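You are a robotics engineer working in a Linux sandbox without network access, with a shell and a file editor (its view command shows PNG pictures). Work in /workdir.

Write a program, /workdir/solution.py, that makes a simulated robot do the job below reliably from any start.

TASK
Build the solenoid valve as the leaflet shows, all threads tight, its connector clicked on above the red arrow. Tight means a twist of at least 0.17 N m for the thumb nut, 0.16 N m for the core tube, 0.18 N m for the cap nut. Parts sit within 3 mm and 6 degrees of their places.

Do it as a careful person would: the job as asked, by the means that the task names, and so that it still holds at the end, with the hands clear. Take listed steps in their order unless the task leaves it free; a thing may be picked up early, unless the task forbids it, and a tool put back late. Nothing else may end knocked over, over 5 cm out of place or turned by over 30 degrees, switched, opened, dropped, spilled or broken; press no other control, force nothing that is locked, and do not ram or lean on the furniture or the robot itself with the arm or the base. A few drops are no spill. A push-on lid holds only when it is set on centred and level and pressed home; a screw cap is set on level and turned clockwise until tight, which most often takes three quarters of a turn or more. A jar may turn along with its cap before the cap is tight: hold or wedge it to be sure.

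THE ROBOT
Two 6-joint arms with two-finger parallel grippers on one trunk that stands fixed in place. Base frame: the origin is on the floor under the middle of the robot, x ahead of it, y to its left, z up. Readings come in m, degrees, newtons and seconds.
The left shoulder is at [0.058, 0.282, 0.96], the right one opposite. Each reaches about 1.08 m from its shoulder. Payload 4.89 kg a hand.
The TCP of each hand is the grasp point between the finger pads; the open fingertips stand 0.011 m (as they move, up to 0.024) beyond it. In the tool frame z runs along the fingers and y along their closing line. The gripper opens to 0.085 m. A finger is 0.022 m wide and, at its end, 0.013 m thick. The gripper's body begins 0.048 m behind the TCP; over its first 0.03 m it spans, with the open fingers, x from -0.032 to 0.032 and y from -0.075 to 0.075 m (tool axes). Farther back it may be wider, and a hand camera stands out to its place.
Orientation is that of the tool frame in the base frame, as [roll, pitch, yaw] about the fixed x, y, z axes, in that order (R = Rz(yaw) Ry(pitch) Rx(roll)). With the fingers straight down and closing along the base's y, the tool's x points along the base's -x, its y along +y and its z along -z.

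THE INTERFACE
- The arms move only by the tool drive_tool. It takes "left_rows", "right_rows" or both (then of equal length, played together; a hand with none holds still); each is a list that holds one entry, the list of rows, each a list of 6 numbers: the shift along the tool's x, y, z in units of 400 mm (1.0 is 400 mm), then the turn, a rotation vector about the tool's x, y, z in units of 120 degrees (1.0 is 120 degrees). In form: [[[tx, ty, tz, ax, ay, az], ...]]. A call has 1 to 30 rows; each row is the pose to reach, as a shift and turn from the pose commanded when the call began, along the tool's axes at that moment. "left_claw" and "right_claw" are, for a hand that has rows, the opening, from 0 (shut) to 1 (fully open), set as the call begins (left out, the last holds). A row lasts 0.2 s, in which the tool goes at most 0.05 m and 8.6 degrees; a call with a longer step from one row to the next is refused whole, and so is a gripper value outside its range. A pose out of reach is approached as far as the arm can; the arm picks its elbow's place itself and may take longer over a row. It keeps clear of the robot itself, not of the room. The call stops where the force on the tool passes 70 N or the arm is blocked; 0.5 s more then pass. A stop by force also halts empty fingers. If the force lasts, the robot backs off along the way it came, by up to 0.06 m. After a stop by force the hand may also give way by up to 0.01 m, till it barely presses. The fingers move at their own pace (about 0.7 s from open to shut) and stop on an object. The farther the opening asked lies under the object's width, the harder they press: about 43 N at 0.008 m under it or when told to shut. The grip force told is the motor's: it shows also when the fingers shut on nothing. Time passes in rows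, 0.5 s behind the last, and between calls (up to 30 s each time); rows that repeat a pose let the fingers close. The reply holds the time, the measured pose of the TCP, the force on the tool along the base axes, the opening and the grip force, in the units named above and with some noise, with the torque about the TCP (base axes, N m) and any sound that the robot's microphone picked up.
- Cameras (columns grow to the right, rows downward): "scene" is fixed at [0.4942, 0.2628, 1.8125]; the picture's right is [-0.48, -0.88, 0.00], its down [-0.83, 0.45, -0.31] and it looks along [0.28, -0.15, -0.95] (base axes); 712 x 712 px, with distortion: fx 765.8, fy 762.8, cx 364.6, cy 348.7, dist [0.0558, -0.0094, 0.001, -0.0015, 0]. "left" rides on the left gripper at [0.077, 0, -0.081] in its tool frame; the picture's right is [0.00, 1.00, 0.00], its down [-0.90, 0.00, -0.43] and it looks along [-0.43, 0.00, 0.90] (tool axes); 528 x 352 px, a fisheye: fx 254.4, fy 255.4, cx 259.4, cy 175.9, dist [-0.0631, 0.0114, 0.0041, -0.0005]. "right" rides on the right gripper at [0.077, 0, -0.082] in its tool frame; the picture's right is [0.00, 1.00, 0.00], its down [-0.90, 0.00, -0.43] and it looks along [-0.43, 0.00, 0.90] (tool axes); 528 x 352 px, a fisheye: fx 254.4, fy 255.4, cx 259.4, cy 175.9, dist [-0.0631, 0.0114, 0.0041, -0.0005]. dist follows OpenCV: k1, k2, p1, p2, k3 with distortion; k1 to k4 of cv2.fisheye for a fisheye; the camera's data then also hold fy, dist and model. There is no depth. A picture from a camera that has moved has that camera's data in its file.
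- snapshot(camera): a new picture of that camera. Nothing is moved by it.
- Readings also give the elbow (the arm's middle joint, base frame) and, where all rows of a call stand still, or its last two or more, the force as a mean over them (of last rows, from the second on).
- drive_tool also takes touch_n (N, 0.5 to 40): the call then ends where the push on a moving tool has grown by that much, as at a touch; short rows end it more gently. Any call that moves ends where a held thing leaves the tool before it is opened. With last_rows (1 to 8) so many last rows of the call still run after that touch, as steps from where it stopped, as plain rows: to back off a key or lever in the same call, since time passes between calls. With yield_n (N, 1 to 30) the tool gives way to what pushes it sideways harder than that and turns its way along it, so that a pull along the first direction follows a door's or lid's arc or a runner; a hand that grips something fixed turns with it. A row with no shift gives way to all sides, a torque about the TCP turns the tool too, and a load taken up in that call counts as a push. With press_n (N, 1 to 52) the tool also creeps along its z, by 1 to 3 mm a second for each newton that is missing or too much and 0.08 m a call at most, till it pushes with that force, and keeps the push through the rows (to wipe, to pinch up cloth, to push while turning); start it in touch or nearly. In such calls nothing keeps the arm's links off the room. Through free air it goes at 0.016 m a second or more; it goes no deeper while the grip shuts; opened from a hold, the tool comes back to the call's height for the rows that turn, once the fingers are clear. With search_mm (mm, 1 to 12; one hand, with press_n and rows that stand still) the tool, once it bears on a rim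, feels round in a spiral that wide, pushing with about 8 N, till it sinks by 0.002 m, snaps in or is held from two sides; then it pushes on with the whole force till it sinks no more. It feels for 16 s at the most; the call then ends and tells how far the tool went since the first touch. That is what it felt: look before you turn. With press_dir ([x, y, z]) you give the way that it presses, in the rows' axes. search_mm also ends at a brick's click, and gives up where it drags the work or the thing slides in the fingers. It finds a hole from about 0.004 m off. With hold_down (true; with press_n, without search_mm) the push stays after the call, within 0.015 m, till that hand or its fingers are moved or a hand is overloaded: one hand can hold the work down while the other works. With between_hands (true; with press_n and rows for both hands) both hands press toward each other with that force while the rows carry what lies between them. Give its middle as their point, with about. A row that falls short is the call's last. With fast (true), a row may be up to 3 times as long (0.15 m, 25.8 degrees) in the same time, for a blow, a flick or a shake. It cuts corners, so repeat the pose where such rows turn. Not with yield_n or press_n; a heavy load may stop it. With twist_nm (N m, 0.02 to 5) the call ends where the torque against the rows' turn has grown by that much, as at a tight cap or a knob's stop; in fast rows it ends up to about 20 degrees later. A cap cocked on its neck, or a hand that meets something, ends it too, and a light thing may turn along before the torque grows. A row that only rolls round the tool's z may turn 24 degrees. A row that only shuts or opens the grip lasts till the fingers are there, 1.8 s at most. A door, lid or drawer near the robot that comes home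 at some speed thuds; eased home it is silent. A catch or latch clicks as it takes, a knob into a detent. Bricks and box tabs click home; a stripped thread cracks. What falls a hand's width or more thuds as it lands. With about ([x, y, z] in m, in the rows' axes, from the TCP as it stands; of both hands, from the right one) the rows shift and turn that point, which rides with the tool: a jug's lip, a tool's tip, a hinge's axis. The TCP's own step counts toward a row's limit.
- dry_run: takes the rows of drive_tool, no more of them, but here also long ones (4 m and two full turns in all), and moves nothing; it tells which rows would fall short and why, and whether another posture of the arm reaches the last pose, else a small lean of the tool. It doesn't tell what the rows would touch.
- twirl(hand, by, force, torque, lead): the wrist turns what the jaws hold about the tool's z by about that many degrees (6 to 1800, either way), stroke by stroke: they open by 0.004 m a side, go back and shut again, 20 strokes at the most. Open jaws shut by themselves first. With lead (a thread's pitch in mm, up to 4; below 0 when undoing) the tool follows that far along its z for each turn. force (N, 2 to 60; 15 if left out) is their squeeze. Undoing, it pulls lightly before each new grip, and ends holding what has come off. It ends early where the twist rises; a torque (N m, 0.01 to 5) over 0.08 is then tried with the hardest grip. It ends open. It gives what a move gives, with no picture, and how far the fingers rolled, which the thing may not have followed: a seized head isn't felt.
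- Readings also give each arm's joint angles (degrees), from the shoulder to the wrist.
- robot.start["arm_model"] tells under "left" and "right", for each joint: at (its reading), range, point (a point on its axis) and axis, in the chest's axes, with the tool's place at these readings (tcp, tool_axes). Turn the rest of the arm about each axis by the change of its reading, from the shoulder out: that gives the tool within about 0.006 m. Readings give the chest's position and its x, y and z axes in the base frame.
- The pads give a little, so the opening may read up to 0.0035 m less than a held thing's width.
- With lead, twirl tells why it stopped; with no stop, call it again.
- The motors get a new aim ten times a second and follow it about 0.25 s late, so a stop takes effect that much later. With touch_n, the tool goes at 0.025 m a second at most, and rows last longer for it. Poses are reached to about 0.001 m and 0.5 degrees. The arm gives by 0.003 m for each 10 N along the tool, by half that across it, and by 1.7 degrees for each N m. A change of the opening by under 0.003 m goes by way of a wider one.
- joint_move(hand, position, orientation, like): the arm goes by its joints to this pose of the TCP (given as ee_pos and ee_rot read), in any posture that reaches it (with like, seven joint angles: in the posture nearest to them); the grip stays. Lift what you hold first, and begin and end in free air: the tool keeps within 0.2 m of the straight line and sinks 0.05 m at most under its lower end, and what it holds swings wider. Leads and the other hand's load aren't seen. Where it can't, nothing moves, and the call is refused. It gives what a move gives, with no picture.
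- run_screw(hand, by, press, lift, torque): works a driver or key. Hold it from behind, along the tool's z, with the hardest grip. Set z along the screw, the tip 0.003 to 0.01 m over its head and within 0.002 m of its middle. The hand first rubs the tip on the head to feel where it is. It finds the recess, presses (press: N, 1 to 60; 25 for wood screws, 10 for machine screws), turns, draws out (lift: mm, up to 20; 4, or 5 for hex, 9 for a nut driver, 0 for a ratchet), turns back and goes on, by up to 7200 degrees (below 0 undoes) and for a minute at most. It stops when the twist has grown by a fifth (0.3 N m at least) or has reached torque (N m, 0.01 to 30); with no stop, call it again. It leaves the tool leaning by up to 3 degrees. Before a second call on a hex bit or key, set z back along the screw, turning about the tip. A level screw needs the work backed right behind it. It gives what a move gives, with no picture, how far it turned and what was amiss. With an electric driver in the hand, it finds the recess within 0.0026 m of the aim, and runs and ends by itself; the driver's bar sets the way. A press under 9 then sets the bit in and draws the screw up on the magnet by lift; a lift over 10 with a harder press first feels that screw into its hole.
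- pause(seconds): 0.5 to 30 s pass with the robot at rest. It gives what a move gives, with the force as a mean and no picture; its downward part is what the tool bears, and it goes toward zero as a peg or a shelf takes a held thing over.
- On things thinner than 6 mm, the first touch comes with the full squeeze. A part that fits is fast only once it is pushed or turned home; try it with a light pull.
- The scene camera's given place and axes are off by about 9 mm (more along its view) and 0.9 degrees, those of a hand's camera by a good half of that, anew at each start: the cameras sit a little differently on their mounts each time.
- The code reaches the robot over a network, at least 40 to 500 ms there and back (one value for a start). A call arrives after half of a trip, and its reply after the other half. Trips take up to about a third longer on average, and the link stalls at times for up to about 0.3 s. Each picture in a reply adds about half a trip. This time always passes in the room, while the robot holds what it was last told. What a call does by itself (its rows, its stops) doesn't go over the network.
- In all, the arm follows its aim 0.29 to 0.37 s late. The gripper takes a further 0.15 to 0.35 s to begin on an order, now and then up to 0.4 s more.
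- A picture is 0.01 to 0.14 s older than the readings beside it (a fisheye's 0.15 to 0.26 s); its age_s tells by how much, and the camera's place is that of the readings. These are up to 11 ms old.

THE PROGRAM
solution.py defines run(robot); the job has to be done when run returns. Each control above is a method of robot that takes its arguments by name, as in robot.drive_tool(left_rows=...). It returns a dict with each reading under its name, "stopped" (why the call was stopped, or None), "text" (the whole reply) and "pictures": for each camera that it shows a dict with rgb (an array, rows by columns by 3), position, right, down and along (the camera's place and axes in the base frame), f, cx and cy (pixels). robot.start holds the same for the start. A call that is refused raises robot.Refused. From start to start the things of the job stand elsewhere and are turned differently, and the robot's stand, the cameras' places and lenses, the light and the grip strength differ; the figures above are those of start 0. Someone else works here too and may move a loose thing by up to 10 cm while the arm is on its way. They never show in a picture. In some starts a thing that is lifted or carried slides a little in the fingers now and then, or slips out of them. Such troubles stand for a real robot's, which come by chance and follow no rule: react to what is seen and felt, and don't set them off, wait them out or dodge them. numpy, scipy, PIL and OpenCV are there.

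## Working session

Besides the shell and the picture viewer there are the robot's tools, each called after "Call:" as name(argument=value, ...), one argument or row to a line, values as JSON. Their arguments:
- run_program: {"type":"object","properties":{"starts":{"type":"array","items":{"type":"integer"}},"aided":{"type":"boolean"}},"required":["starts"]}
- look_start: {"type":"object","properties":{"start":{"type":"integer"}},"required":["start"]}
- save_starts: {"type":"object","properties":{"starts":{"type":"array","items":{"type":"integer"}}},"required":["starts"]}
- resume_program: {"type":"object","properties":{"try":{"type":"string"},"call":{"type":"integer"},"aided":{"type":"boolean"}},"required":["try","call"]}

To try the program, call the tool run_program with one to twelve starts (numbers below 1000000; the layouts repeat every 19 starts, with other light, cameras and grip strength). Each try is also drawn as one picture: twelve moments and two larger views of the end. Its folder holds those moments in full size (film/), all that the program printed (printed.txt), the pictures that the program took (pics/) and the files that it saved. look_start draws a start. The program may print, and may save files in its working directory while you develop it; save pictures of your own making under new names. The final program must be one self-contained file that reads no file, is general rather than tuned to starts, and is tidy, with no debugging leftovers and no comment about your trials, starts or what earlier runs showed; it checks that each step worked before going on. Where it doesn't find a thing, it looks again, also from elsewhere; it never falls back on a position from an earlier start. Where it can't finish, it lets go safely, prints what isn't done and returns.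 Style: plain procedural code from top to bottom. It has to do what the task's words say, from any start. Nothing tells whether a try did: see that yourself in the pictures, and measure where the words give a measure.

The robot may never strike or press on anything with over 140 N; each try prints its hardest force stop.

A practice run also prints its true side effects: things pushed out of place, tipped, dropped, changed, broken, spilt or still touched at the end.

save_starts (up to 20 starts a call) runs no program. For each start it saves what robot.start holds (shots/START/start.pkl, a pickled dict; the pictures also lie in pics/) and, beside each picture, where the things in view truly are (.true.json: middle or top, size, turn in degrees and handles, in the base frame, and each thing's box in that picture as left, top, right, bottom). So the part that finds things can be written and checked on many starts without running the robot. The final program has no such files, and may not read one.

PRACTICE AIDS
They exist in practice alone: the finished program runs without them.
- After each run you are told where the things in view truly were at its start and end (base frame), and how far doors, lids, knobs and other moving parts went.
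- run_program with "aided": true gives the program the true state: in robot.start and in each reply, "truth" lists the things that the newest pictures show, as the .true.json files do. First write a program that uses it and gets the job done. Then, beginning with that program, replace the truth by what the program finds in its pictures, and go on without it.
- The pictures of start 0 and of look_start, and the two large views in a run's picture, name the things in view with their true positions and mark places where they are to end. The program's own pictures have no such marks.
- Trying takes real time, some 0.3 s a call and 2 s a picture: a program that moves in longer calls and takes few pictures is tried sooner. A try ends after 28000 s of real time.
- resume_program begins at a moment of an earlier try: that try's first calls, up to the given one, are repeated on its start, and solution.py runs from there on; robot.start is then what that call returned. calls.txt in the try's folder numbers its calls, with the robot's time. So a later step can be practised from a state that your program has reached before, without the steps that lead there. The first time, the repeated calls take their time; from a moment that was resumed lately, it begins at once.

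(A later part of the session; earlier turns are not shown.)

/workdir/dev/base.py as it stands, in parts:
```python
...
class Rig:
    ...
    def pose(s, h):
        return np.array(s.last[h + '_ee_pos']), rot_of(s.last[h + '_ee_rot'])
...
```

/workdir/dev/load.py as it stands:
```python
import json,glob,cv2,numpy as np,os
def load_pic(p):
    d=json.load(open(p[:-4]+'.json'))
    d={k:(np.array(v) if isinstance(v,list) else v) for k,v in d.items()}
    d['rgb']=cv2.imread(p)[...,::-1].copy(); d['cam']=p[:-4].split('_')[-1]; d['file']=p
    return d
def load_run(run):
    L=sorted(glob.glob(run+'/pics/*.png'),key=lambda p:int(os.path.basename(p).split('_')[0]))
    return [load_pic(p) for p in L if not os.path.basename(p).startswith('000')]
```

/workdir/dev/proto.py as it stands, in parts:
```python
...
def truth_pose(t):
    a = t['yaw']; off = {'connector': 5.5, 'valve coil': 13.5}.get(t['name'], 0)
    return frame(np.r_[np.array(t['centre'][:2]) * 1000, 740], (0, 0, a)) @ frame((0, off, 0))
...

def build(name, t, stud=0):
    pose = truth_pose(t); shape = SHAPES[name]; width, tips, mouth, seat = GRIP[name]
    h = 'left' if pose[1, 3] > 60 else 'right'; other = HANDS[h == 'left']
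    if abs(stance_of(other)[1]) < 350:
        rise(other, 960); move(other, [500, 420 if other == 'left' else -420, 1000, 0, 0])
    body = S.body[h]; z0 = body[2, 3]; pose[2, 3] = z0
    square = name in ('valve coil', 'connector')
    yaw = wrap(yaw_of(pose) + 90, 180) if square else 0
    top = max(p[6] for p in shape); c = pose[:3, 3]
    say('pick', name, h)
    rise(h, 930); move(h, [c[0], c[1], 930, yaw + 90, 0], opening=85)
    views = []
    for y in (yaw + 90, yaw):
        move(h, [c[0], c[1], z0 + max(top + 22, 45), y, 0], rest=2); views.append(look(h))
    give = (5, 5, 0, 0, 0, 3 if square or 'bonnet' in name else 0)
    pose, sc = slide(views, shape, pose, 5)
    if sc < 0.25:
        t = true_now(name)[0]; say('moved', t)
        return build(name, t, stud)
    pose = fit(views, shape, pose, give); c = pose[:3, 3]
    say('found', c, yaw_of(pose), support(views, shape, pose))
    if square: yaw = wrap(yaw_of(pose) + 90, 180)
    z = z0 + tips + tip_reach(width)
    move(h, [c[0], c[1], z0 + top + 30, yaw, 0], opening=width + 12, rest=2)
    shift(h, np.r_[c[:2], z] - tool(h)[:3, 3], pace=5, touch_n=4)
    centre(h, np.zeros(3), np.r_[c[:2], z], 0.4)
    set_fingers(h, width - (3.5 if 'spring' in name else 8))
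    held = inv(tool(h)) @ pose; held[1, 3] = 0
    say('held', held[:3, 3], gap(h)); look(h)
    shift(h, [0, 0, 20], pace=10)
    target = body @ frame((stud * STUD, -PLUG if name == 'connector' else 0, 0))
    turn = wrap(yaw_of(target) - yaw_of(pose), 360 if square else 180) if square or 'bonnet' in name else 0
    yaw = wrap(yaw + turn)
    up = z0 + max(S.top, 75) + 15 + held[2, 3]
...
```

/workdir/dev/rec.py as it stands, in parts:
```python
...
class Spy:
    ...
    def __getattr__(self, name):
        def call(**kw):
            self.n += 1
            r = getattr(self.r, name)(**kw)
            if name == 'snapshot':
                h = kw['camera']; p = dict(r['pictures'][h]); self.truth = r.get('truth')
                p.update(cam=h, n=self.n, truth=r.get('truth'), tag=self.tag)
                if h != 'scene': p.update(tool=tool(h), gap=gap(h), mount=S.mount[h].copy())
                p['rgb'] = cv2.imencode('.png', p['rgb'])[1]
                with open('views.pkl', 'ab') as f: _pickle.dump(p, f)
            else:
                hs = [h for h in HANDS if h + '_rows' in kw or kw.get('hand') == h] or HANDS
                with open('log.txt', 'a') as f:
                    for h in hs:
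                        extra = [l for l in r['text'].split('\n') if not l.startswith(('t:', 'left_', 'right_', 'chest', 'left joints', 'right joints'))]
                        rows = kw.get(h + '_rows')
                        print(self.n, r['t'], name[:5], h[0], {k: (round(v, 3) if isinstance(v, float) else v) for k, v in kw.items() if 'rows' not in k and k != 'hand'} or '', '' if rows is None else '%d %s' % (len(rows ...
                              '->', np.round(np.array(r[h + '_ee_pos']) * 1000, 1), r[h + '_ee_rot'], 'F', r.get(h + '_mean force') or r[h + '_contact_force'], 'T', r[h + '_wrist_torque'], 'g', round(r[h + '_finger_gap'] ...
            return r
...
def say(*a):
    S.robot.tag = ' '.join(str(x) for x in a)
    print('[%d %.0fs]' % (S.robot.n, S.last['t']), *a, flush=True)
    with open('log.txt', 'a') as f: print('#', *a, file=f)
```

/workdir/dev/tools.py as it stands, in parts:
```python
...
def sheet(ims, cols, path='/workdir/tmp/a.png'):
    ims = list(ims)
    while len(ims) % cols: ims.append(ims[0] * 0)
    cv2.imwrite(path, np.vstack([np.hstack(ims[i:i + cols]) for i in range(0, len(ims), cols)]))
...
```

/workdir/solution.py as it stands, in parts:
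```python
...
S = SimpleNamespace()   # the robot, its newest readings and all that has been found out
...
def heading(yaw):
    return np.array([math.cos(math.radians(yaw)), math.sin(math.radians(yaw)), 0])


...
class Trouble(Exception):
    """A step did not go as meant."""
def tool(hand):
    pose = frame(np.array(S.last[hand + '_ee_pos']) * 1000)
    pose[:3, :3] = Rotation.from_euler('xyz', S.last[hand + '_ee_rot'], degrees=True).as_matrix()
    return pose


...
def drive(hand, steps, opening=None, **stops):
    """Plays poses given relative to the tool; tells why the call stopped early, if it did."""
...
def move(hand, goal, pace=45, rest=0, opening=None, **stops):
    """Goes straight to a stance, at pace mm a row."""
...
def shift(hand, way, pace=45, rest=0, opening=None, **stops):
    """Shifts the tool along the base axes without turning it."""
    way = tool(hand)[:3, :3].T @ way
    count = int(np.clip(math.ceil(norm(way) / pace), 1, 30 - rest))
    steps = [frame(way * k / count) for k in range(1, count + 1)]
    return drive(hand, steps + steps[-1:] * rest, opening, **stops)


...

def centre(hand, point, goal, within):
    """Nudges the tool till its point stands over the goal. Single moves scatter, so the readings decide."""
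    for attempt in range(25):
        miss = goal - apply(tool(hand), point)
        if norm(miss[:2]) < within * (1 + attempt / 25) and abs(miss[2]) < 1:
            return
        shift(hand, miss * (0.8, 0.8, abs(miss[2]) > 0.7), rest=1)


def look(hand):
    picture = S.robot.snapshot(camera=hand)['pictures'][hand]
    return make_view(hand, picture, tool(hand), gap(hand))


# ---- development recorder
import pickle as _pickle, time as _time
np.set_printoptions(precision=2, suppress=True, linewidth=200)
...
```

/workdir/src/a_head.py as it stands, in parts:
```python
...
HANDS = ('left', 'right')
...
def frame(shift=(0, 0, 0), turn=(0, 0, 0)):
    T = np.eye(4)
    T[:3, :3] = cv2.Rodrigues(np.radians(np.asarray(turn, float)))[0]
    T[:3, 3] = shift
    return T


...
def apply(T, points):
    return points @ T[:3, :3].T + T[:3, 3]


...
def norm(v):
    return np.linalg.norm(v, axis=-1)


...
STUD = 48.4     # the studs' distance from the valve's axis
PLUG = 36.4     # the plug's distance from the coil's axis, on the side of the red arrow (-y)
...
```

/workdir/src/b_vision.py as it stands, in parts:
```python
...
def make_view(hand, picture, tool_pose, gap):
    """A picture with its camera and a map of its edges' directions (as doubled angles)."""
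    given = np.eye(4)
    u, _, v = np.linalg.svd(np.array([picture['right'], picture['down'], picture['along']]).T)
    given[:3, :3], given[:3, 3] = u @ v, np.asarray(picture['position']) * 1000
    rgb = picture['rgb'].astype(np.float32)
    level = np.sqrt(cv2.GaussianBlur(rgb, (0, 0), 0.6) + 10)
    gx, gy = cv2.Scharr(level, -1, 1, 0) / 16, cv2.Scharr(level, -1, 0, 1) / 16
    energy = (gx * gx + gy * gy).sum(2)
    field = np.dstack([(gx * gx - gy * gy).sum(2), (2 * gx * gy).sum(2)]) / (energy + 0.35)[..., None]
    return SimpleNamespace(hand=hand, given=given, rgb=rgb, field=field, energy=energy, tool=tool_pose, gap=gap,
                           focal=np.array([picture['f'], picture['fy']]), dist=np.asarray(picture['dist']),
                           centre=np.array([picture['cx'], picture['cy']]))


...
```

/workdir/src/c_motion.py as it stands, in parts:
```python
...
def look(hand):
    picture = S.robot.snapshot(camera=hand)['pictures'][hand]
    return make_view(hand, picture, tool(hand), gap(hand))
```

```bash
cd /workdir && cat > tmp/q.py <<'E'
import sys; sys.path.insert(0,'dev')
from tools import *
ims=[]
for k in range(19):
    st=pickle.load(open('shots/%d/start.pkl'%k,'rb')); p=st['pictures']['scene']
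    xs=np.arange(1400,500,-2.6); ys=np.arange(700,-800,-3.0)
    X,Y=np.meshgrid(xs,ys,indexing='ij')
    P=np.dstack([X,Y,np.full_like(X,740)]).reshape(-1,3)/1000-p['position']
    Q=P@np.array([p['right'],p['down'],p['along']]).T
    uv=(Q[:,:2]/Q[:,2:]); r2=(uv**2).sum(1)[:,None]; uv=uv*(1+p['dist'][0]*r2+p['dist'][1]*r2*r2)*[p['f'],p['fy']]+[p['cx'],p['cy']]
    im=cv2.remap(p['rgb'][...,::-1].copy(),uv.reshape(*X.shape,2).astype(np.float32),None,1)
    cv2.putText(im,str(k),(3,20),0,0.7,(0,0,255),2); ims.append(im)
sheet(ims,4)
E
python3 tmp/q.py
```

```text
(no output)
```

View /workdir/tmp/a.png

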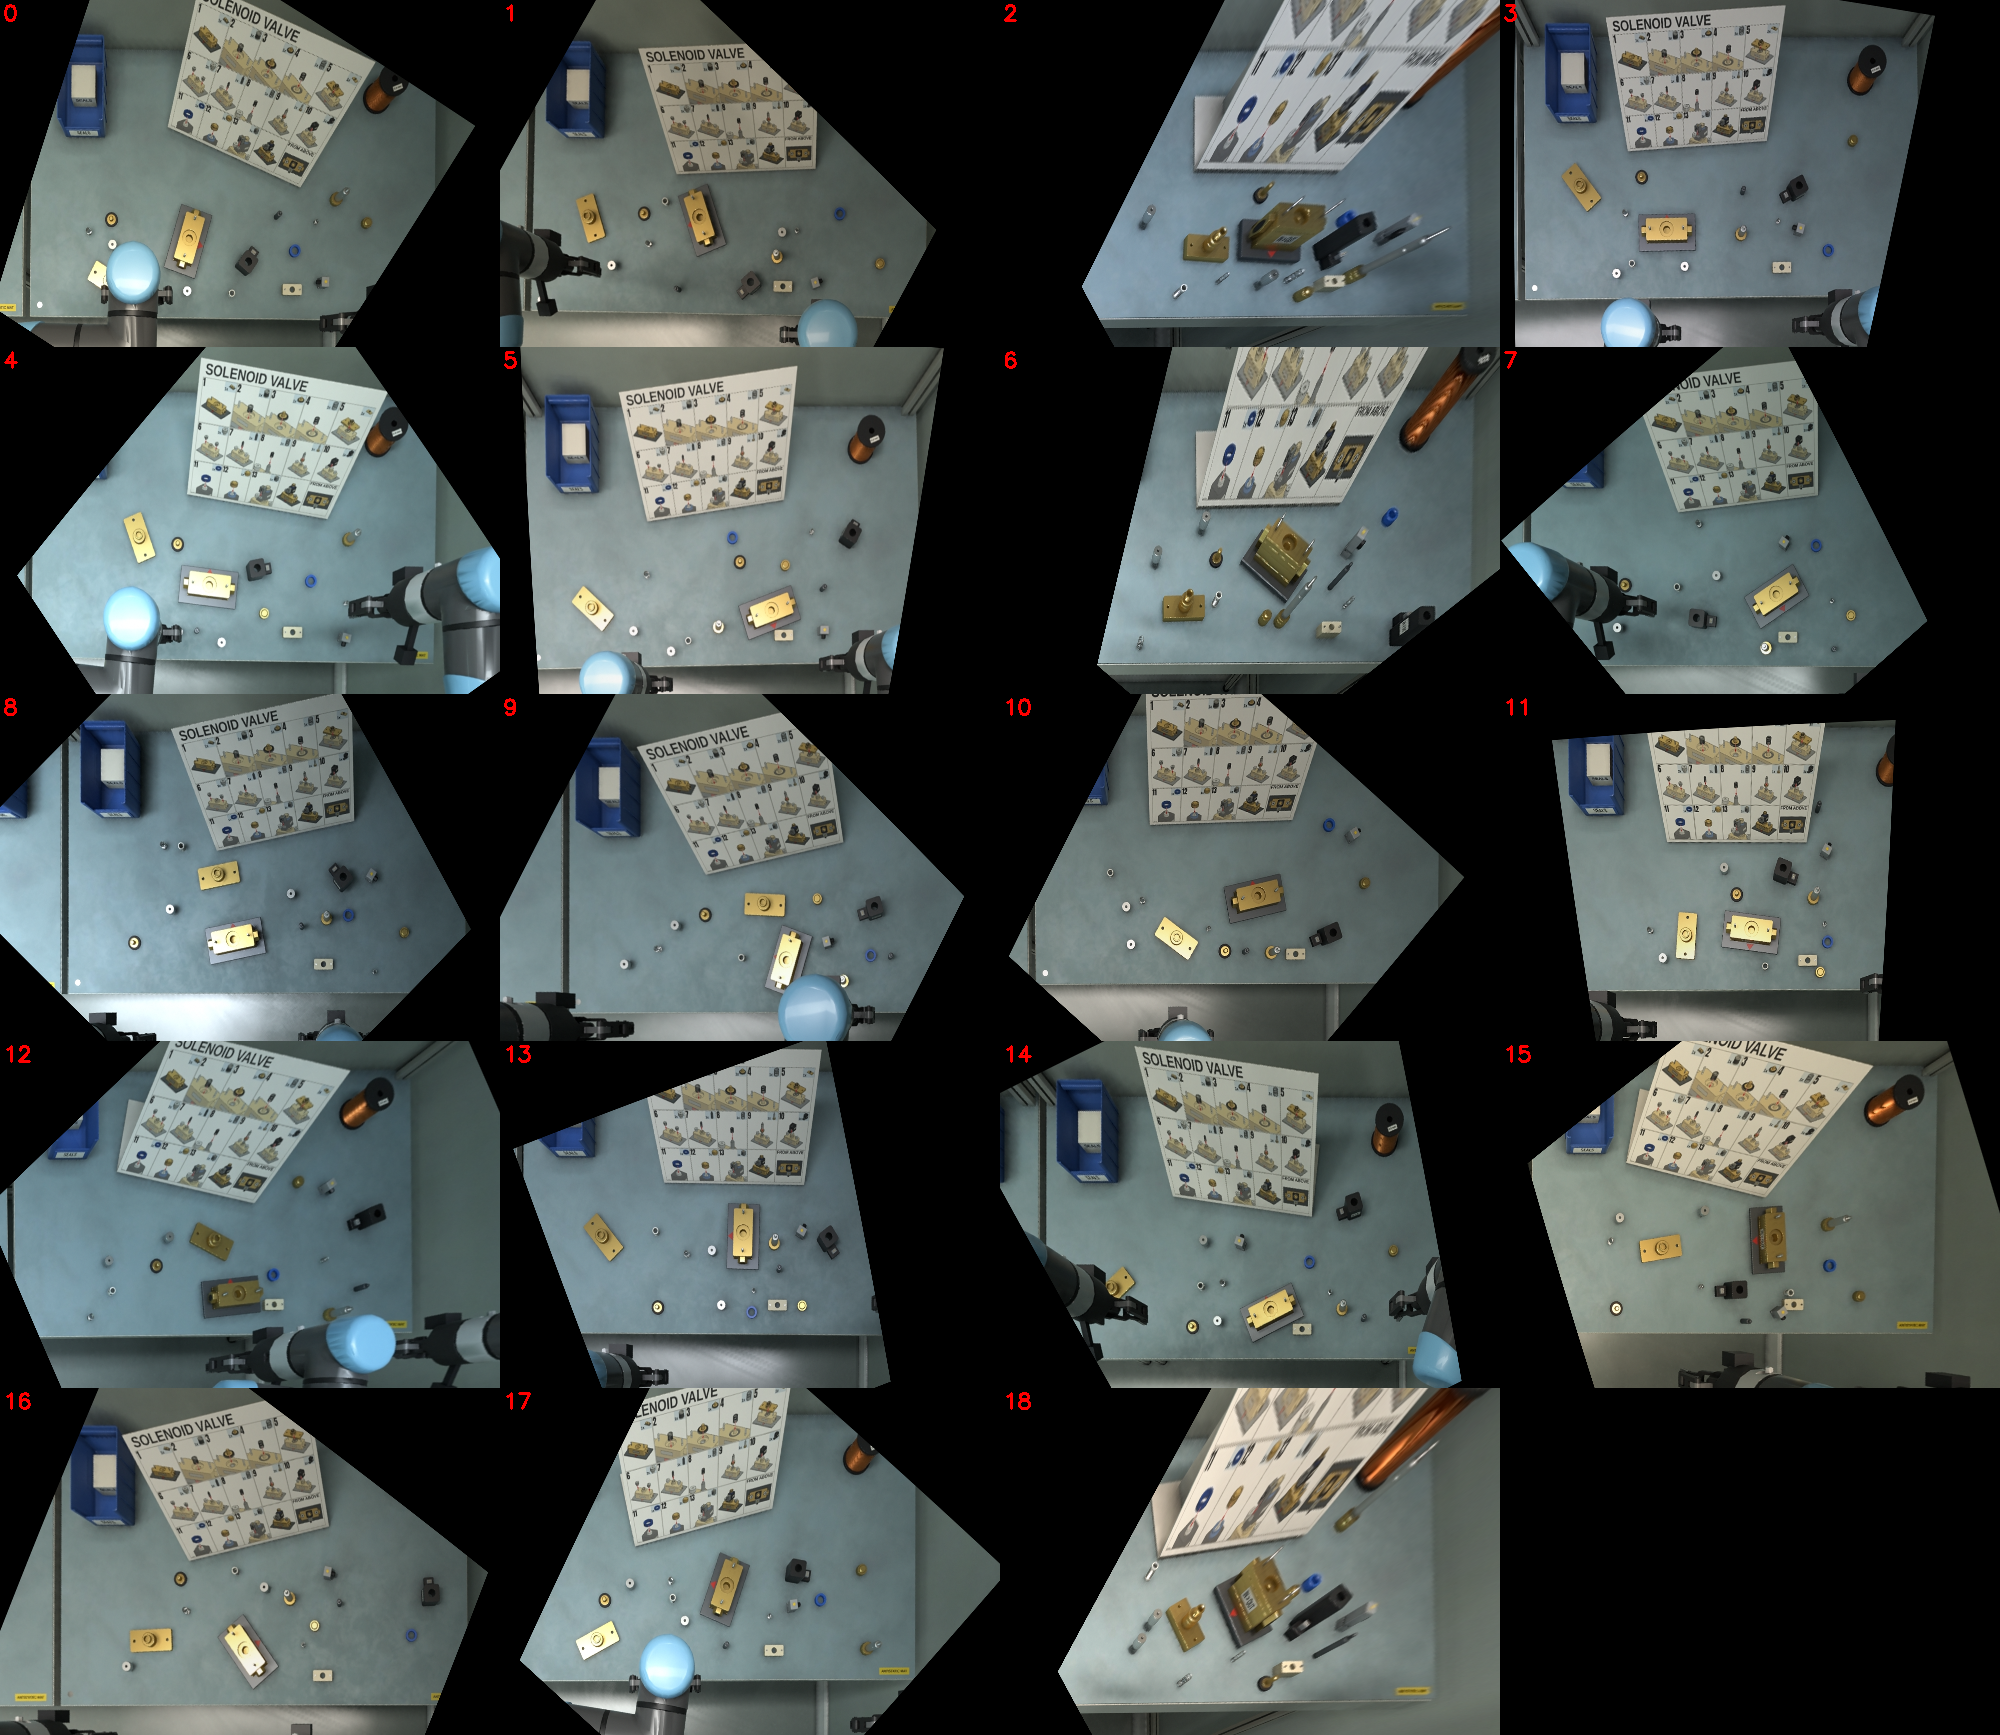

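```bash
cd /workdir && cat > tmp/q.py <<'E'
import sys; sys.path.insert(0,'dev')
from tools import *
st=pickle.load(open('shots/0/start.pkl','rb'))
for h in HANDS:
    m=st['arm_model'][h]
    for k,v in m.items():
        if k=='joints':
            for j in v: print(h,j)
        else: print(h,k,v)
print(st.keys())
for k in range(19):
    T=json.load(open('shots/%d/pics/000_scene.true.json'%k))['things']
    st=pickle.load(open('shots/%d/start.pkl'%k,'rb'))
    b=T[0]; P=frame(np.array(b['centre'])*1000,(0,0,b['yaw']))
    pts=apply(P,np.array([[0,0,0],[STUD,0,0],[-STUD,0,0],[0,-PLUG,0]]))
    d=np.array([norm(pts[:,:2]-(60,s*420)) for s in (1,-1)])
    far=[(t['name'],int(min(norm(np.array(t['centre'][:2])*1000-(60,s*420)) for s in (1,-1)))) for t in T[1:]]
    print(k,len(T),b['yaw'],d[0].round(),d[1].round(),[f for f in far if f[1]>895], np.round(st['left_ee_pos'],2),np.round(st['right_ee_pos'],2), st['chest position'])
E
python3 tmp/q.py
```

```text
left at [0.94, 8.64, 0.0, 99.91, 108.56, 89.98, 0.96]
left range [[-170.0, 170.0], [-95.0, 112.0], [0.0, 0.0], [2.0, 164.0], [-66.0, 273.0], [-170.0, 170.0], [-175.0, 175.0]]
left point [[0.06, 0.42, 0.0], [0.0577, 0.282, 0.0], [0.0577, 0.282, 0.0], [0.1238, 0.4119, 0.4202], [0.4953, 0.4058, 0.2955], [0.4932, 0.2789, 0.2955], [0.5933, 0.2772, 0.1955]]
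left axis [[0.0, 0.0, -1.0], [0.0164, 0.9999, 0.0], [0.0, 0.0, 0.0], [0.0164, 0.9999, 0.0], [-0.0164, -0.9999, 0.0], [0.9999, -0.0164, 0.0002], [-0.0002, 0.0003, 1.0]]
left slides [False, False, False, False, False, False, False]
left tcp [0.5933, 0.2771, 0.0534]
left tool_axes [[-1.0, -0.0002, -0.0002], [-0.0002, 1.0, -0.0003], [0.0002, -0.0003, -1.0]]
right at [16.42, 7.21, 0.0, 89.0, 96.28, 89.95, 16.45]
right range [[-170.0, 170.0], [-95.0, 112.0], [0.0, 0.0], [2.0, 164.0], [-66.0, 273.0], [-170.0, 170.0], [-175.0, 175.0]]
right point [[0.06, -0.42, 0.0], [0.021, -0.2876, 0.0], [0.021, -0.2876, 0.0], [0.1092, -0.3982, 0.4216], [0.483, -0.288, 0.3792], [0.4471, -0.1662, 0.3792], [0.5431, -0.1378, 0.2793]]
right axis [[0.0, 0.0, 1.0], [-0.2827, 0.9592, 0.0], [0.0, 0.0, 0.0], [-0.2827, 0.9592, 0.0], [0.2827, -0.9592, 0.0], [-0.9592, -0.2827, -0.0012], [0.0009, 0.0013, -1.0]]
right slides [False, False, False, False, False, False, False]
right tcp [0.5432, -0.1376, 0.1373]
right tool_axes [[-1.0, 0.0005, -0.0009], [0.0005, 1.0, 0.0013], [0.0009, 0.0013, -1.0]]
dict_keys(['stopped', 'text', 't', 'left_ee_pos', 'left_ee_rot', 'left_contact_force', 'left_wrist_torque', 'left_finger_gap', 'left_finger_force', 'left_joint angles', 'left_elbow', 'right_ee_pos', 'right_ee_rot', 'right_contact_force', 'right_wrist_torque', 'right_finger_gap', 'right_finger_force', 'right_joint angles', 'right_elbow', 'chest position', 'chest axes', 'pictures', 'arm_model'])
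0 14 -17.0 [769. 818. 721. 773.] [906. 934. 879. 876.] [] [0.59 0.28 1.01] [ 0.54 -0.14  1.1 ] [-0.0, -0.0001, 0.9601]
1 14 -159.0 [819. 784. 856. 795.] [940. 894. 987. 950.] [] [0.64 0.34 1.01] [ 0.52 -0.21  1.1 ] [0.0001, -0.0001, 0.9599]
2 14 -94.0 [879. 906. 854. 849.] [773. 752. 797. 742.] [('plunger', 992)] [0.54 0.25 1.05] [ 0.69 -0.34  1.03] [-0.0001, 0.0001, 0.96]
3 14 91.0 [780. 765. 798. 815.] [948. 979. 919. 977.] [('diaphragm', 902), ('plunger', 919), ('cap nut', 977)] [0.52 0.2  1.05] [ 0.53 -0.17  1.07] [0.0001, -0.0002, 0.96]
4 14 85.0 [785. 769. 803. 819.] [865. 897. 835. 893.] [] [0.62 0.24 1.02] [ 0.66 -0.24  1.06] [0.0, -0.0002, 0.96]
5 14 -72.0 [856. 897. 815. 837.] [717. 714. 724. 681.] [('coil ring', 943)] [0.52 0.21 1.02] [ 0.55 -0.26  1.  ] [-0.0002, 0.0001, 0.96]
6 14 52.0 [924. 928. 923. 960.] [818. 860. 776. 837.] [('thumb nut', 910)] [0.65 0.23 1.02] [ 0.6  -0.25  1.03] [0.0, 0.0001, 0.9601]
7 14 -59.0 [895. 940. 850. 883.] [756. 765. 750. 720.] [('large spring', 943)] [0.68 0.17 1.02] [ 0.51 -0.33  1.01] [0.0001, 0.0, 0.96]
8 14 100.0 [825. 794. 857. 852.] [818. 837. 803. 853.] [('strainer', 987), ('large spring', 977), ('valve bonnet', 953)] [0.54 0.16 1.03] [ 0.54 -0.29  1.06] [-0.0, -0.0, 0.9601]
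9 14 162.0 [875. 831. 920. 861.] [700. 664. 738. 724.] [] [0.55 0.11 1.1 ] [ 0.57 -0.33  1.1 ] [0.0002, 0.0001, 0.96]
10 14 101.0 [918. 886. 951. 945.] [869. 882. 858. 904.] [('coil ring', 985), ('connector', 950)] [0.52 0.2  1.03] [ 0.56 -0.24  1.09] [0.0001, 0.0, 0.96]
11 14 -97.0 [860. 883. 840. 828.] [809. 783. 837. 779.] [('diaphragm', 917), ('plunger', 1052), ('valve coil', 906), ('thumb nut', 965), ('connector', 939)] [0.52 0.21 1.1 ] [ 0.6  -0.34  1.02] [0.0, -0.0001, 0.9602]
12 14 95.0 [786. 758. 816. 815.] [791. 814. 770. 823.] [('cap nut', 987), ('connector', 953)] [0.51 0.23 1.06] [ 0.54 -0.16  1.03] [-0.0, -0.0001, 0.9601]
13 14 179.0 [932. 889. 975. 916.] [916. 874. 960. 934.] [] [0.52 0.2  1.05] [ 0.66 -0.37  1.04] [-0.0001, 0.0001, 0.9599]
14 14 114.0 [844. 800. 888. 860.] [703. 705. 704. 739.] [('valve coil', 905), ('connector', 905)] [0.61 0.15 1.05] [ 0.6  -0.48  1.08] [-0.0001, 0.0002, 0.9601]
15 14 -176.0 [959. 921. 999. 938.] [873. 827. 919. 885.] [('thumb nut', 936)] [0.57 0.22 1.01] [ 0.54 -0.16  0.99] [-0.0001, 0.0002, 0.9602]
16 14 38.0 [808. 822. 795. 843.] [753. 801. 705. 759.] [('strainer', 950)] [0.51 0.22 1.  ] [ 0.49 -0.27  1.08] [0.0, 0.0001, 0.96]
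17 14 159.0 [895. 847. 943. 892.] [918. 888. 950. 946.] [] [0.58 0.21 1.02] [ 0.51 -0.23  1.07] [0.0001, 0.0001, 0.96]
18 14 -156.0 [860. 832. 890. 831.] [861. 813. 909. 865.] [('core tube', 974)] [0.59 0.32 1.02] [ 0.58 -0.2   1.03] [-0.0, 0.0, 0.96]
```

```bash
cd /workdir && python3 - <<'E'
s=open('dev/proto.py').read()
s=s.replace("def build(name, t, stud=0):","""def centre(hand, point, goal, within):
    log = []
    for attempt in range(8):
        miss = goal - apply(tool(hand), point)
        log.append(round(float(norm(miss[:2])), 2))
        if norm(miss[:2]) < within and abs(miss[2]) < 1.2: break
        if norm(miss[:2]) > 1.3 or abs(miss[2]) > 1.2:
            shift(hand, miss, rest=1)
        else:
            m = tool(hand)[:3, :3].T @ miss; arm = 242 + point[2]
            T = frame((0, 0, -242), np.degrees([-m[1] / arm, m[0] / arm, 0])) @ frame((0, 0, 242))
            drive(hand, [T, T])
    say('  centre', log)

def build(name, t, stud=0, depth=0):
    if depth > 2: raise Trouble(name)""")
s=s.replace("return build(name, t, stud)","return build(name, t, stud, depth + 1)")
s=s.replace("z0 + max(top + 22, 45), y, 0]","z0 + max(top + 22, 60), y, 0]")
s=s.replace("""    top = max(p[6] for p in shape)""","""    if not square:
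        others = [np.array(o['centre'][:2]) * 1000 for o in S.things if norm(np.array(o['centre'][:2]) * 1000 - pose[:2, 3]) > 15]
        yaw = max(range(-75, 76, 15), key=lambda a: min(min(60, norm(pose[:2, 3] + s * (width / 2 + 14) * heading(a + 90)[:2] - o)) for o in others for s in (1, -1)) - abs(a) / 20)
    top = max(p[6] for p in shape)""")
s=s.replace("for y in (yaw + 90, yaw):","for y in (yaw + (90 if yaw < 20 else -90), yaw):").replace("move(h, [c[0], c[1], 930, yaw + 90, 0], opening=85)","move(h, [c[0], c[1], 930, yaw + (90 if yaw < 20 else -90), 0], opening=85)")
s=s.replace("""    for h in HANDS:
        p = truth_pose(tr[0])""","""    S.things = tr
    for h in HANDS:
        sg = 1 if h == 'left' else -1
        say('survey', h)
        for x, y in ((620, 450), (620, 270), (620, 90), (800, 90), (800, 270), (800, 450)):
            move(h, [x, sg * y, 920, 0, 0], rest=2, opening=85); look(h)
        move(h, [500, sg * 420, 1000, 0, 0])
    for h in HANDS:
        p = truth_pose(tr[0])""")
s=s.replace("centre(h, np.zeros(3), np.r_[c[:2], z], 0.4)","centre(h, np.zeros(3), np.r_[c[:2], z], 0.3)")
open('dev/proto.py','w').write(s)
s=open('dev/rec.py').read()
s=s.replace("            self.n += 1\n","            self.n += 1\n            if self.n > 1300 or S.last['t'] > 3600: raise SystemExit('budget')\n")
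open('dev/rec.py','w').write(s)
E
cat src/*.py dev/rec.py dev/proto.py > solution.py; python3 -c "import ast;ast.parse(open('solution.py').read())"
```

```text
(no output)
```

Call:
run_program(
  starts=[4,23],
  aided=true,
)

```text
start 4: the program ran to its end; ended at 1181 s after 604 calls; force stops 0; side effects: sv nut1 on the floor; picture: runs/011_start4/film.png
truly, at the start (base frame, m): valve body middle [0.767, 0.079, 0.77], turned 85.0 degrees; strainer middle [0.697, 0.323, 0.748], turned 7.0 degrees; diaphragm middle [0.877, 0.171, 0.748], turned -161.0 degrees; large spring middle [0.754, 0.313, 0.748], turned 173.0 degrees; valve bonnet middle [0.89, 0.284, 0.755], turned 22.0 degrees; plunger middle [0.655, 0.113, 0.759], turned -97.0 degrees; small spring middle [0.732, -0.33, 0.747], turned -15.0 degrees; valve coil middle [0.812, -0.07, 0.761], turned 11.0 degrees; coil ring middle [0.788, -0.224, 0.744], turned -174.0 degrees; thumb nut middle [0.626, 0.041, 0.751], turned 29.0 degrees; thumb nut middle [0.651, 0.166, 0.751], turned 169.0 degrees; core tube middle [0.896, -0.334, 0.777], turned 173.0 degrees; cap nut middle [0.702, -0.086, 0.747], turned -82.0 degrees; connector middle [0.637, -0.32, 0.755], turned -104.0 degrees
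truly, at the end (base frame, m): valve body middle [0.767, 0.079, 0.77], turned 85.0 degrees; valve bonnet middle [0.768, 0.08, 0.795], turned 85.0 degrees; plunger middle [0.651, 0.112, 0.759], turned -91.0 degrees; small spring middle [0.768, 0.08, 0.809], turned -14.0 degrees; valve coil middle [0.78, 0.079, 0.836], turned 84.0 degrees; coil ring middle [0.767, 0.08, 0.862], turned -174.0 degrees; thumb nut middle [0.56, 0.088, 0.011], turned -127.0 degrees; thumb nut middle [0.763, 0.032, 0.803], turned 179.0 degrees; core tube middle [0.768, 0.08, 0.839], turned 174.0 degrees; cap nut middle [0.768, 0.08, 0.874], turned 164.0 degrees; connector middle [0.808, 0.076, 0.842], turned 85.0 degrees; leaflet middle [1.071, -0.076, 0.873], turned -98.0 degrees
 0.08, 0.876], 'size': [0.028, 0.028, 0.015], 'yaw': -66.0, 'tilt': 0, 'foot_top_z': [0.869, 0.884]}]
[551 1066s]   twirl None [  0.22   0.59 131.82] ['fingers rolled: 360.0', 'strokes: 4']
[{'name': 'valve body', 'centre': [0.767, 0.079, 0.77], 'size': [0.17, 0.096, 0.06], 'yaw': 85.0, 'tilt': 0, 'foot_top_z': [0.74, 0.8]}, {'name': 'cap nut', 'centre': [0.767, 0.08, 0.875], 'size': [0.028, 0.028, 0.015], 'yaw': -68.0, 'tilt': 0, 'foot_top_z': [0.868, 0.883]}]
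[553 1096s]   twirl None [  0.24   0.74 131.13] ['fingers rolled: 360.0', 'strokes: 4']
[{'name': 'valve body', 'centre': [0.767, 0.079, 0.77], 'size': [0.17, 0.096, 0.06], 'yaw': 85.0, 'tilt': 0, 'foot_top_z': [0.74, 0.8]}, {'name': 'cap nut', 'centre': [0.767, 0.08, 0.874], 'size': [0.028, 0.028, 0.015], 'yaw': -75.0, 'tilt': 0, 'foot_top_z': [0.866, 0.881]}]
[555 1112s]   twirl the twist at the wrist rose to the torque asked for [  0.43   0.66 130.74] ['fingers rolled: 80.0', 'strokes: 3', 'stopped: the twist at the wrist rose to the torque asked for']
[{'name': 'valve body', 'centre': [0.767, 0.079, 0.77], 'size': [0.17, 0.096, 0.06], 'yaw': 85.0, 'tilt': 0, 'foot_top_z': [0.74, 0.8]}, {'name': 'cap nut', 'centre': [0.767, 0.08, 0.874], 'size': [0.028, 0.028, 0.015], 'yaw': 165.0, 'tilt': 0, 'foot_top_z': [0.866, 0.881]}]
[559 1117s] placed cap nut
[{'name': 'valve body', 'centre': [0.767, 0.079, 0.77], 'size': [0.17, 0.096, 0.06], 'yaw': 85.0, 'tilt': 0, 'foot_top_z': [0.74, 0.8]}, {'name': 'cap nut', 'centre': [0.767, 0.08, 0.874], 'size': [0.028, 0.028, 0.015], 'yaw': 165.0, 'tilt': 0, 'foot_top_z': [0.866, 0.881]}]
[560 1117s] pick connector right
[567 1130s] found [ 641.75 -321.95  739.49] -103.66460784022156 0.6438443691128837
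[577 1142s]   centre [1.14, 0.55, 0.55, 0.87, 0.66, 1.02, 0.57, 0.57]
[578 1145s] held [ 0.11  0.   38.51] 25.9
[584 1156s] hover
[593 1165s]   centre [1.07, 0.66, 1.43, 0.38, 0.31, 0.98, 0.85, 0.67]
[594 1166s]   down [-0.16  0.62 92.01] [-1.3 -0.8 -1.1] True
[596 1169s]   press 8 [-0.17  0.48 90.61] [-3.7  -2.69  6.59] []
[597 1171s]   press 15 [ 0.29  0.38 87.01] [-4.25 -2.98 12.11] ['heard: snap']
[598 1173s]   press 25 [ 0.57  0.5  86.81] [-5.3  -3.88 23.53] []
[602 1179s] placed connector
[{'name': 'valve body', 'centre': [0.767, 0.079, 0.77], 'size': [0.17, 0.096, 0.06], 'yaw': 85.0, 'tilt': 0, 'foot_top_z': [0.74, 0.8]}, {'name': 'connector', 'centre': [0.808, 0.076, 0.842], 'size': [0.026, 0.033, 0.03], 'yaw': 85.0, 'tilt': 0, 'foot_top_z': [0.827, 0.857]}]

start 23: the program ran to its end; ended at 1119 s after 568 calls; force stops 0; side effects: none; picture: runs/011_start23/film.png
truly, at the start (base frame, m): valve body middle [0.767, 0.079, 0.77], turned 85.0 degrees; strainer middle [0.697, 0.323, 0.748], turned 7.0 degrees; diaphragm middle [0.877, 0.171, 0.748], turned -161.0 degrees; large spring middle [0.754, 0.313, 0.748], turned 173.0 degrees; valve bonnet middle [0.89, 0.284, 0.755], turned 22.0 degrees; plunger middle [0.655, 0.113, 0.759], turned -97.0 degrees; small spring middle [0.732, -0.33, 0.747], turned -15.0 degrees; valve coil middle [0.812, -0.07, 0.761], turned 11.0 degrees; coil ring middle [0.788, -0.224, 0.744], turned -174.0 degrees; thumb nut middle [0.626, 0.041, 0.751], turned 29.0 degrees; thumb nut middle [0.651, 0.166, 0.751], turned 169.0 degrees; core tube middle [0.896, -0.334, 0.777], turned 173.0 degrees; cap nut middle [0.702, -0.086, 0.747], turned -82.0 degrees; connector middle [0.637, -0.32, 0.755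], turned -104.0 degrees
truly, at the end (base frame, m): valve body middle [0.767, 0.079, 0.77], turned 84.0 degrees; valve bonnet middle [0.767, 0.079, 0.795], turned 84.0 degrees; plunger middle [0.767, 0.079, 0.821], turned -98.0 degrees; small spring middle [0.717, 0.322, 0.746], turned 173.0 degrees; valve coil middle [0.78, 0.078, 0.838], turned 86.0 degrees; coil ring middle [0.767, 0.079, 0.864], turned -174.0 degrees; thumb nut middle [0.599, 0.086, 0.751], turned 43.0 degrees; thumb nut middle [0.645, 0.16, 0.751], turned -154.0 degrees; cap nut middle [0.767, 0.079, 0.876], turned -73.0 degrees; connector middle [0.808, 0.076, 0.844], turned 84.0 degrees; leaflet middle [1.071, -0.076, 0.873], turned -98.0 degrees
: [0.17, 0.096, 0.06], 'yaw': 84.0, 'tilt': 0, 'foot_top_z': [0.74, 0.8]}, {'name': 'cap nut', 'centre': [0.767, 0.079, 0.879], 'size': [0.028, 0.028, 0.015], 'yaw': -75.0, 'tilt': 0, 'foot_top_z': [0.871, 0.886]}]
[517 981s]   twirl None [  0.31  -1.32 131.11] ['fingers rolled: 360.0', 'strokes: 4']
[{'name': 'valve body', 'centre': [0.767, 0.079, 0.77], 'size': [0.17, 0.096, 0.06], 'yaw': 84.0, 'tilt': 0, 'foot_top_z': [0.74, 0.8]}, {'name': 'cap nut', 'centre': [0.767, 0.079, 0.878], 'size': [0.028, 0.028, 0.015], 'yaw': -75.0, 'tilt': 0, 'foot_top_z': [0.87, 0.885]}]
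[519 1013s]   twirl None [  0.85  -1.03 129.01] ['fingers rolled: 360.0', 'strokes: 4']
[{'name': 'valve body', 'centre': [0.767, 0.079, 0.77], 'size': [0.17, 0.096, 0.06], 'yaw': 84.0, 'tilt': 0, 'foot_top_z': [0.74, 0.8]}, {'name': 'cap nut', 'centre': [0.767, 0.079, 0.877], 'size': [0.028, 0.028, 0.015], 'yaw': -75.0, 'tilt': 0, 'foot_top_z': [0.869, 0.884]}]
[521 1046s]   twirl None [  1.87  -1.27 128.11] ['fingers rolled: 360.0', 'strokes: 4']
[{'name': 'valve body', 'centre': [0.767, 0.079, 0.77], 'size': [0.17, 0.096, 0.06], 'yaw': 84.0, 'tilt': 0, 'foot_top_z': [0.74, 0.8]}, {'name': 'cap nut', 'centre': [0.767, 0.079, 0.876], 'size': [0.028, 0.028, 0.015], 'yaw': -74.0, 'tilt': 0, 'foot_top_z': [0.868, 0.883]}]
[525 1051s] placed cap nut
[{'name': 'valve body', 'centre': [0.767, 0.079, 0.77], 'size': [0.17, 0.096, 0.06], 'yaw': 84.0, 'tilt': 0, 'foot_top_z': [0.74, 0.8]}, {'name': 'cap nut', 'centre': [0.767, 0.079, 0.876], 'size': [0.028, 0.028, 0.015], 'yaw': -74.0, 'tilt': 0, 'foot_top_z': [0.868, 0.883]}]
[526 1051s] pick connector right
[532 1061s] found [ 641.5  -320.97  740.18] -103.79496189548902 0.6119309227891693
[541 1075s]   centre [0.62, 0.62, 0.44, 0.37, 0.37, 0.65, 0.32, 0.24]
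[542 1078s] held [-0.13  0.   39.22] 26.0
[548 1090s] hover
[557 1101s]   centre [1.1, 0.58, 0.31, 0.31, 0.86, 0.45, 0.6, 0.68]
[558 1102s]   down [-0.03  0.57 93.2 ] [ 1.3 -1.2 -0.1] True
[560 1105s]   press 8 [-0.08  0.23 92.  ] [1.86 0.34 6.43] []
[561 1108s]   press 15 [ 0.06  0.2  89.2 ] [ 1.    0.19 12.4 ] ['heard: snap']
[562 1110s]   press 25 [ 0.13  0.3  89.1 ] [ 0.47 -0.88 23.08] []
[566 1117s] placed connector
[{'name': 'valve body', 'centre': [0.767, 0.079, 0.77], 'size': [0.17, 0.096, 0.06], 'yaw': 84.0, 'tilt': 0, 'foot_top_z': [0.74, 0.8]}, {'name': 'connector', 'centre': [0.808, 0.076, 0.844], 'size': [0.026, 0.033, 0.03], 'yaw': 84.0, 'tilt': 0, 'foot_top_z': [0.829, 0.859]}]
```

```bash
cd /workdir && grep -v "^\[{" runs/011_start4/printed.txt | cut -c1-150 | sed 's/the twist at the wrist rose to the torque asked for/TIGHT/g; s/fingers rolled/roll/' | head -150
```

```text
[2 4s] survey left
[15 19s] survey right
[45 60s] calibrated left [767.79  79.52 738.63] 84.58826673953965 [-2.44 -2.74  4.56] 0.7523260657548111
[64 100s] calibrated right [766.88  79.2  739.49] 84.6356471762501 [ 2.95  4.61 -8.84] 0.7248505160883153
[66 113s] pick strainer left
[71 121s] found [697.84 323.66 738.63] 6.99999999999998 0.6665594411356885
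[73 125s]   centre [0.15]
[74 127s] held [ 0.06  0.   35.57] 17.6
[79 134s] hover
[88 143s]   centre [0.16, 0.46, 0.46, 0.72, 0.72, 0.26, 0.26, 0.78]
[89 144s]   down [ 0.26  0.35 30.2 ] [ 0.   0.5 -0.1] False
[93 150s] placed strainer
[94 150s] pick diaphragm left
[100 160s] found [876.89 171.77 738.63] -160.99999999999997 0.8969286839264875
[110 173s]   centre [0.48, 0.41, 0.34, 0.6, 0.47, 0.66, 0.56, 0.56]
[111 174s] held [ 0.4   0.   32.08] 12.0
[116 180s] hover
[123 187s]   centre [1.78, 0.33, 0.33, 0.33, 0.33, 1.43, 0.02]
[124 189s]   down [-0.11 -0.11 34.39] [ 0.5 -1.5  1.2] True
[128 194s] placed diaphragm
[129 194s] pick large spring left
[135 204s] found [755.07 312.61 738.63] 172.99999999999997 0.4349550096925157
[145 216s]   centre [0.67, 0.58, 0.93, 0.57, 0.57, 0.84, 0.62, 0.38]
[146 218s] held [ 0.52  0.   30.47] 16.5
[151 225s] hover
[160 234s]   centre [1.29, 0.4, 0.75, 0.39, 0.92, 0.36, 0.36, 0.36]
[161 236s]   down [-0.8   0.35 44.6 ] [-0.8 -0.2  0.2] False
[169 244s]   centre [0.88, 0.88, 0.74, 0.74, 0.36, 0.55, 0.55, 0.86]
[170 246s]   down [-0.1   0.15 38.6 ] [-0.6  0.8  0.1] True
[174 251s] placed large spring
[175 251s] pick valve bonnet left
[181 261s] found [891.08 284.11 738.63] 22.241263899817337 0.7829533830675656
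[184 266s]   centre [0.95, 0.22]
[185 268s] held [ 0.27  0.   32.57] 35.5
[190 275s] hover
[196 281s]   centre [0.6, 0.73, 0.73, 0.41, 0.43, 0.02]
[197 282s]   down [-0.42  0.04 60.2 ] [ 0.5  0.  -4.2] True
[201 287s] placed valve bonnet
[204 291s] pick thumb nut right
[209 299s] found [625.16  40.29 739.49] 28.99999999999998 0.48883446475250925
[213 305s]   centre [0.48, 1.15, 0.29]
[214 307s] held [-0.24  0.   39.61] 24.8
[219 314s] hover
[225 319s]   centre [1.65, 0.51, 1.37, 0.86, 0.54, 0.15]
[226 321s]   down [-0.21  0.18 55.21] [ 0.4  0.1 -1.5] True
[228 353s]   twirl the grip shut on nothing [-0.83  0.06 55.21] ['heard: thud, thud', 'roll: 330.0', 'strokes: 3', 'stopped: the grip shut o
[232 358s] placed thumb nut
[235 364s] pick thumb nut left
[240 372s] found [651.7  166.11 738.63] 169.00000000000006 0.3605207571089828
[250 384s]   centre [0.74, 0.31, 1.0, 0.52, 0.58, 0.65, 0.71, 0.91]
[251 386s] held [-0.6   0.   38.77] 24.6
[256 393s] hover
[260 397s]   centre [1.16, 1.03, 1.16, 0.1]
[261 398s]   down [ 0.27  0.04 59.5 ] [ 0.2  0.  -0.6] True
[263 428s]   twirl None [-0.48  0.12 58.6 ] ['roll: 360.0', 'strokes: 4']
[265 457s]   twirl None [-0.82  1.3  58.1 ] ['roll: 360.0', 'strokes: 4']
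[267 458s]   twirl the grip shut on nothing [-1.22  0.5  60.8 ] ['roll: 0.0', 'strokes: 0', 'stopped: the grip shut on nothing']
[270 462s] placed thumb nut
[271 462s] pick plunger left
[277 473s] found [655.1  112.78 738.63] -96.99999999999999 0.7360915694502116
[287 486s]   centre [0.77, 0.32, 0.32, 1.1, 0.72, 0.81, 0.51, 0.9]
[288 488s] held [ 0.23  0.   42.87] 14.1
[293 494s] hover
[302 502s]   centre [1.02, 0.55, 0.55, 1.22, 0.52, 1.2, 0.34, 0.34]
[303 504s]   down [ 0.04  0.7  62.9 ] [-0.4 -0.4 -0.9] False
[311 513s]   centre [0.7, 0.61, 0.77, 0.77, 0.76, 0.92, 0.44, 0.88]
[312 514s]   down [-0.63  0.25 57.6 ] [ 0.2 -0.6 -0.5] False
[320 523s]   centre [0.68, 0.68, 1.08, 0.5, 0.66, 0.65, 0.65, 0.9]
[324 528s] placed plunger
[327 533s] pick small spring right
[332 542s] found [ 732.03 -329.53  739.49] -15.00000000000004 0.3173989928055652
[335 547s]   centre [0.34, 0.24]
[336 549s] held [-0.33  0.   28.11] 11.0
[341 557s] hover
[350 566s]   centre [0.2, 0.3, 1.03, 1.16, 0.47, 0.47, 0.99, 0.35]
[351 568s]   down [ 0.85  0.15 93.3 ] [ 0.1  0.1 -0.2] False
[359 576s]   centre [0.87, 0.55, 0.74, 0.74, 0.89, 0.69, 0.6, 0.6]
[360 578s]   down [ 0.05 -0.55 90.3 ] [-0.5  0.6 -0.6] False
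[368 586s]   centre [0.55, 0.75, 0.77, 0.55, 0.95, 0.65, 0.86, 0.86]
[372 591s] placed small spring
[373 591s] pick core tube right
[379 601s] found [ 895.34 -334.02  739.49] 172.99999999999994 0.7066863790859378
[389 614s]   centre [0.55, 0.88, 0.58, 0.61, 0.64, 0.68, 0.78, 0.72]
[390 616s] held [-0.54  0.   64.41] 18.8
[395 624s] hover
[403 632s]   centre [1.0, 1.15, 1.17, 0.79, 0.79, 1.09, 1.16, 0.04]
[404 633s]   down [ -0.73   1.11 101.8 ] [ 0.3 -0.3 -1.2] False
[405 634s]   centre [1.33, 0.17]
[406 636s]   down [ 0.07  0.31 93.9 ] [-0.4 -0.7 -0.6] False
[407 638s]   down [ 0.07  0.01 86.1 ] [-0.4  0.6 -0.2] False
[408 640s]   down [ 0.27 -0.09 78.  ] [-0.1 -0.5 -1. ] False
[409 641s]   down [ 0.17 -0.29 70.6 ] [-0.2  1.  -0.5] False
[410 643s]   down [ 0.27 -0.2  66.1 ] [0.  0.  0.2] True
[412 672s]   twirl None [-0.09  0.45 65.8 ] ['roll: 360.0', 'strokes: 4']
[414 701s]   twirl None [-0.3  -0.25 65.2 ] ['roll: 360.0', 'strokes: 4']
[416 730s]   twirl None [-0.6  0.4 64.7] ['roll: 360.0', 'strokes: 4']
[418 766s]   twirl TIGHT [ 0.14  0.04 64.5 ] ['roll: 320.0', 'strokes: 5', 'stopped: the twist
[422 771s] placed core tube
[423 771s] pick valve coil right
[429 779s] found [809.33 -56.89 739.49] 11.440290584975273 0.8414118744744251
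[439 791s]   centre [1.05, 1.14, 0.41, 0.61, 0.56, 1.23, 0.34, 0.86]
[440 793s] held [ 0.29  0.   43.91] 43.8
[445 800s] hover
[448 802s]   centre [1.02, 0.26, 0.24]
[449 804s]   down [  0.33  -0.07 129.  ] [-0.1 -0.5 -2.1] False
[450 806s]   down [ -0.7    0.34 120.  ] [ 1.2 -1.7 -2.1] False
[458 815s]   centre [0.78, 0.66, 0.64, 0.8, 0.54, 0.4, 0.47, 0.63]
[459 817s]   down [  0.33  -0.77 112.4 ] [ 0.3  0.6 -2.7] False
[462 820s]   centre [0.84, 0.39, 0.82, 0.06]
[463 822s]   down [  0.54  -0.8  104.4 ] [ 0.3  0.  -2.9] False
[464 823s]   centre [0.96, 0.17]
[465 825s]   down [ 0.34  0.5  96.9 ] [ 0.3  0.1 -1.4] False
[472 832s]   centre [0.61, 0.68, 0.47, 0.75, 0.82, 0.85, 0.85, 0.16]
[473 833s]   down [-0.57 -0.47 95.1 ] [ 0.  -0.9 -2.7] True
[477 838s] placed valve coil
[478 838s] pick coil ring right
[484 848s] found [ 787.52 -224.03  739.49] -174.00000000000003 0.8203025743313335
[488 853s]   centre [0.69, 0.69, 0.3]
[489 855s] held [-0.16  0.   24.91] 31.6
[494 862s] hover
[503 871s]   centre [0.42, 0.92, 0.61, 0.49, 0.84, 0.61, 0.56, 0.43]
[504 873s]   down [  0.17  -0.49 122.  ] [-0.3  0.8 -0.6] True
[508 878s] placed coil ring
[509 878s] pick cap nut right
[515 887s] found [701.84 -85.58 739.49] -82.0 0.6920888589916014
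[525 900s]   centre [0.77, 0.58, 0.58, 0.58, 0.58, 0.55, 0.55, 0.88]
[526 902s] held [ 0.06  0.   27.11] 27.7
[531 909s] hover
[540 918s]   centre [1.01, 0.51, 1.16, 0.31, 0.31, 0.84, 0.3, 0.31]
[541 919s]   down [  0.33   0.55 136.11] [ 0.  -0.1  0.5] True
[543 948s]   twirl None [ -0.87   0.34 135.21] ['roll: 360.0', 'strokes: 4']
[545 978s]   twirl None [ -0.82   0.53 134.11] ['roll: 360.0', 'strokes: 4']
[547 1007s]   twirl None [ -0.12   0.62 133.51] ['roll: 360.0', 'strokes: 4']
[549 1037s]   twirl None [ -0.12   0.66 132.81] ['roll: 360.0', 'strokes: 4']
[551 1066s]   twirl None [  0.22   0.59 131.82] ['roll: 360.0', 'strokes: 4']
[553 1096s]   twirl None [  0.24   0.74 131.13] ['roll: 360.0', 'strokes: 4']
[555 1112s]   twirl TIGHT [  0.43   0.66 130.74] ['roll: 80.0', 'strokes: 3', 'stopped: the tw
[559 1117s] placed cap nut
[560 1117s] pick connector right
[567 1130s] found [ 641.75 -321.95  739.49] -103.66460784022156 0.6438443691128837
[577 1142s]   centre [1.14, 0.55, 0.55, 0.87, 0.66, 1.02, 0.57, 0.57]
[578 1145s] held [ 0.11  0.   38.51] 25.9
[584 1156s] hover
[593 1165s]   centre [1.07, 0.66, 1.43, 0.38, 0.31, 0.98, 0.85, 0.67]
[594 1166s]   down [-0.16  0.62 92.01] [-1.3 -0.8 -1.1] True
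[596 1169s]   press 8 [-0.17  0.48 90.61] [-3.7  -2.69  6.59] []
[597 1171s]   press 15 [ 0.29  0.38 87.01] [-4.25 -2.98 12.11] ['heard: snap']
[598 1173s]   press 25 [ 0.57  0.5  86.81] [-5.3  -3.88 23.53] []
[602 1179s] placed connector
```

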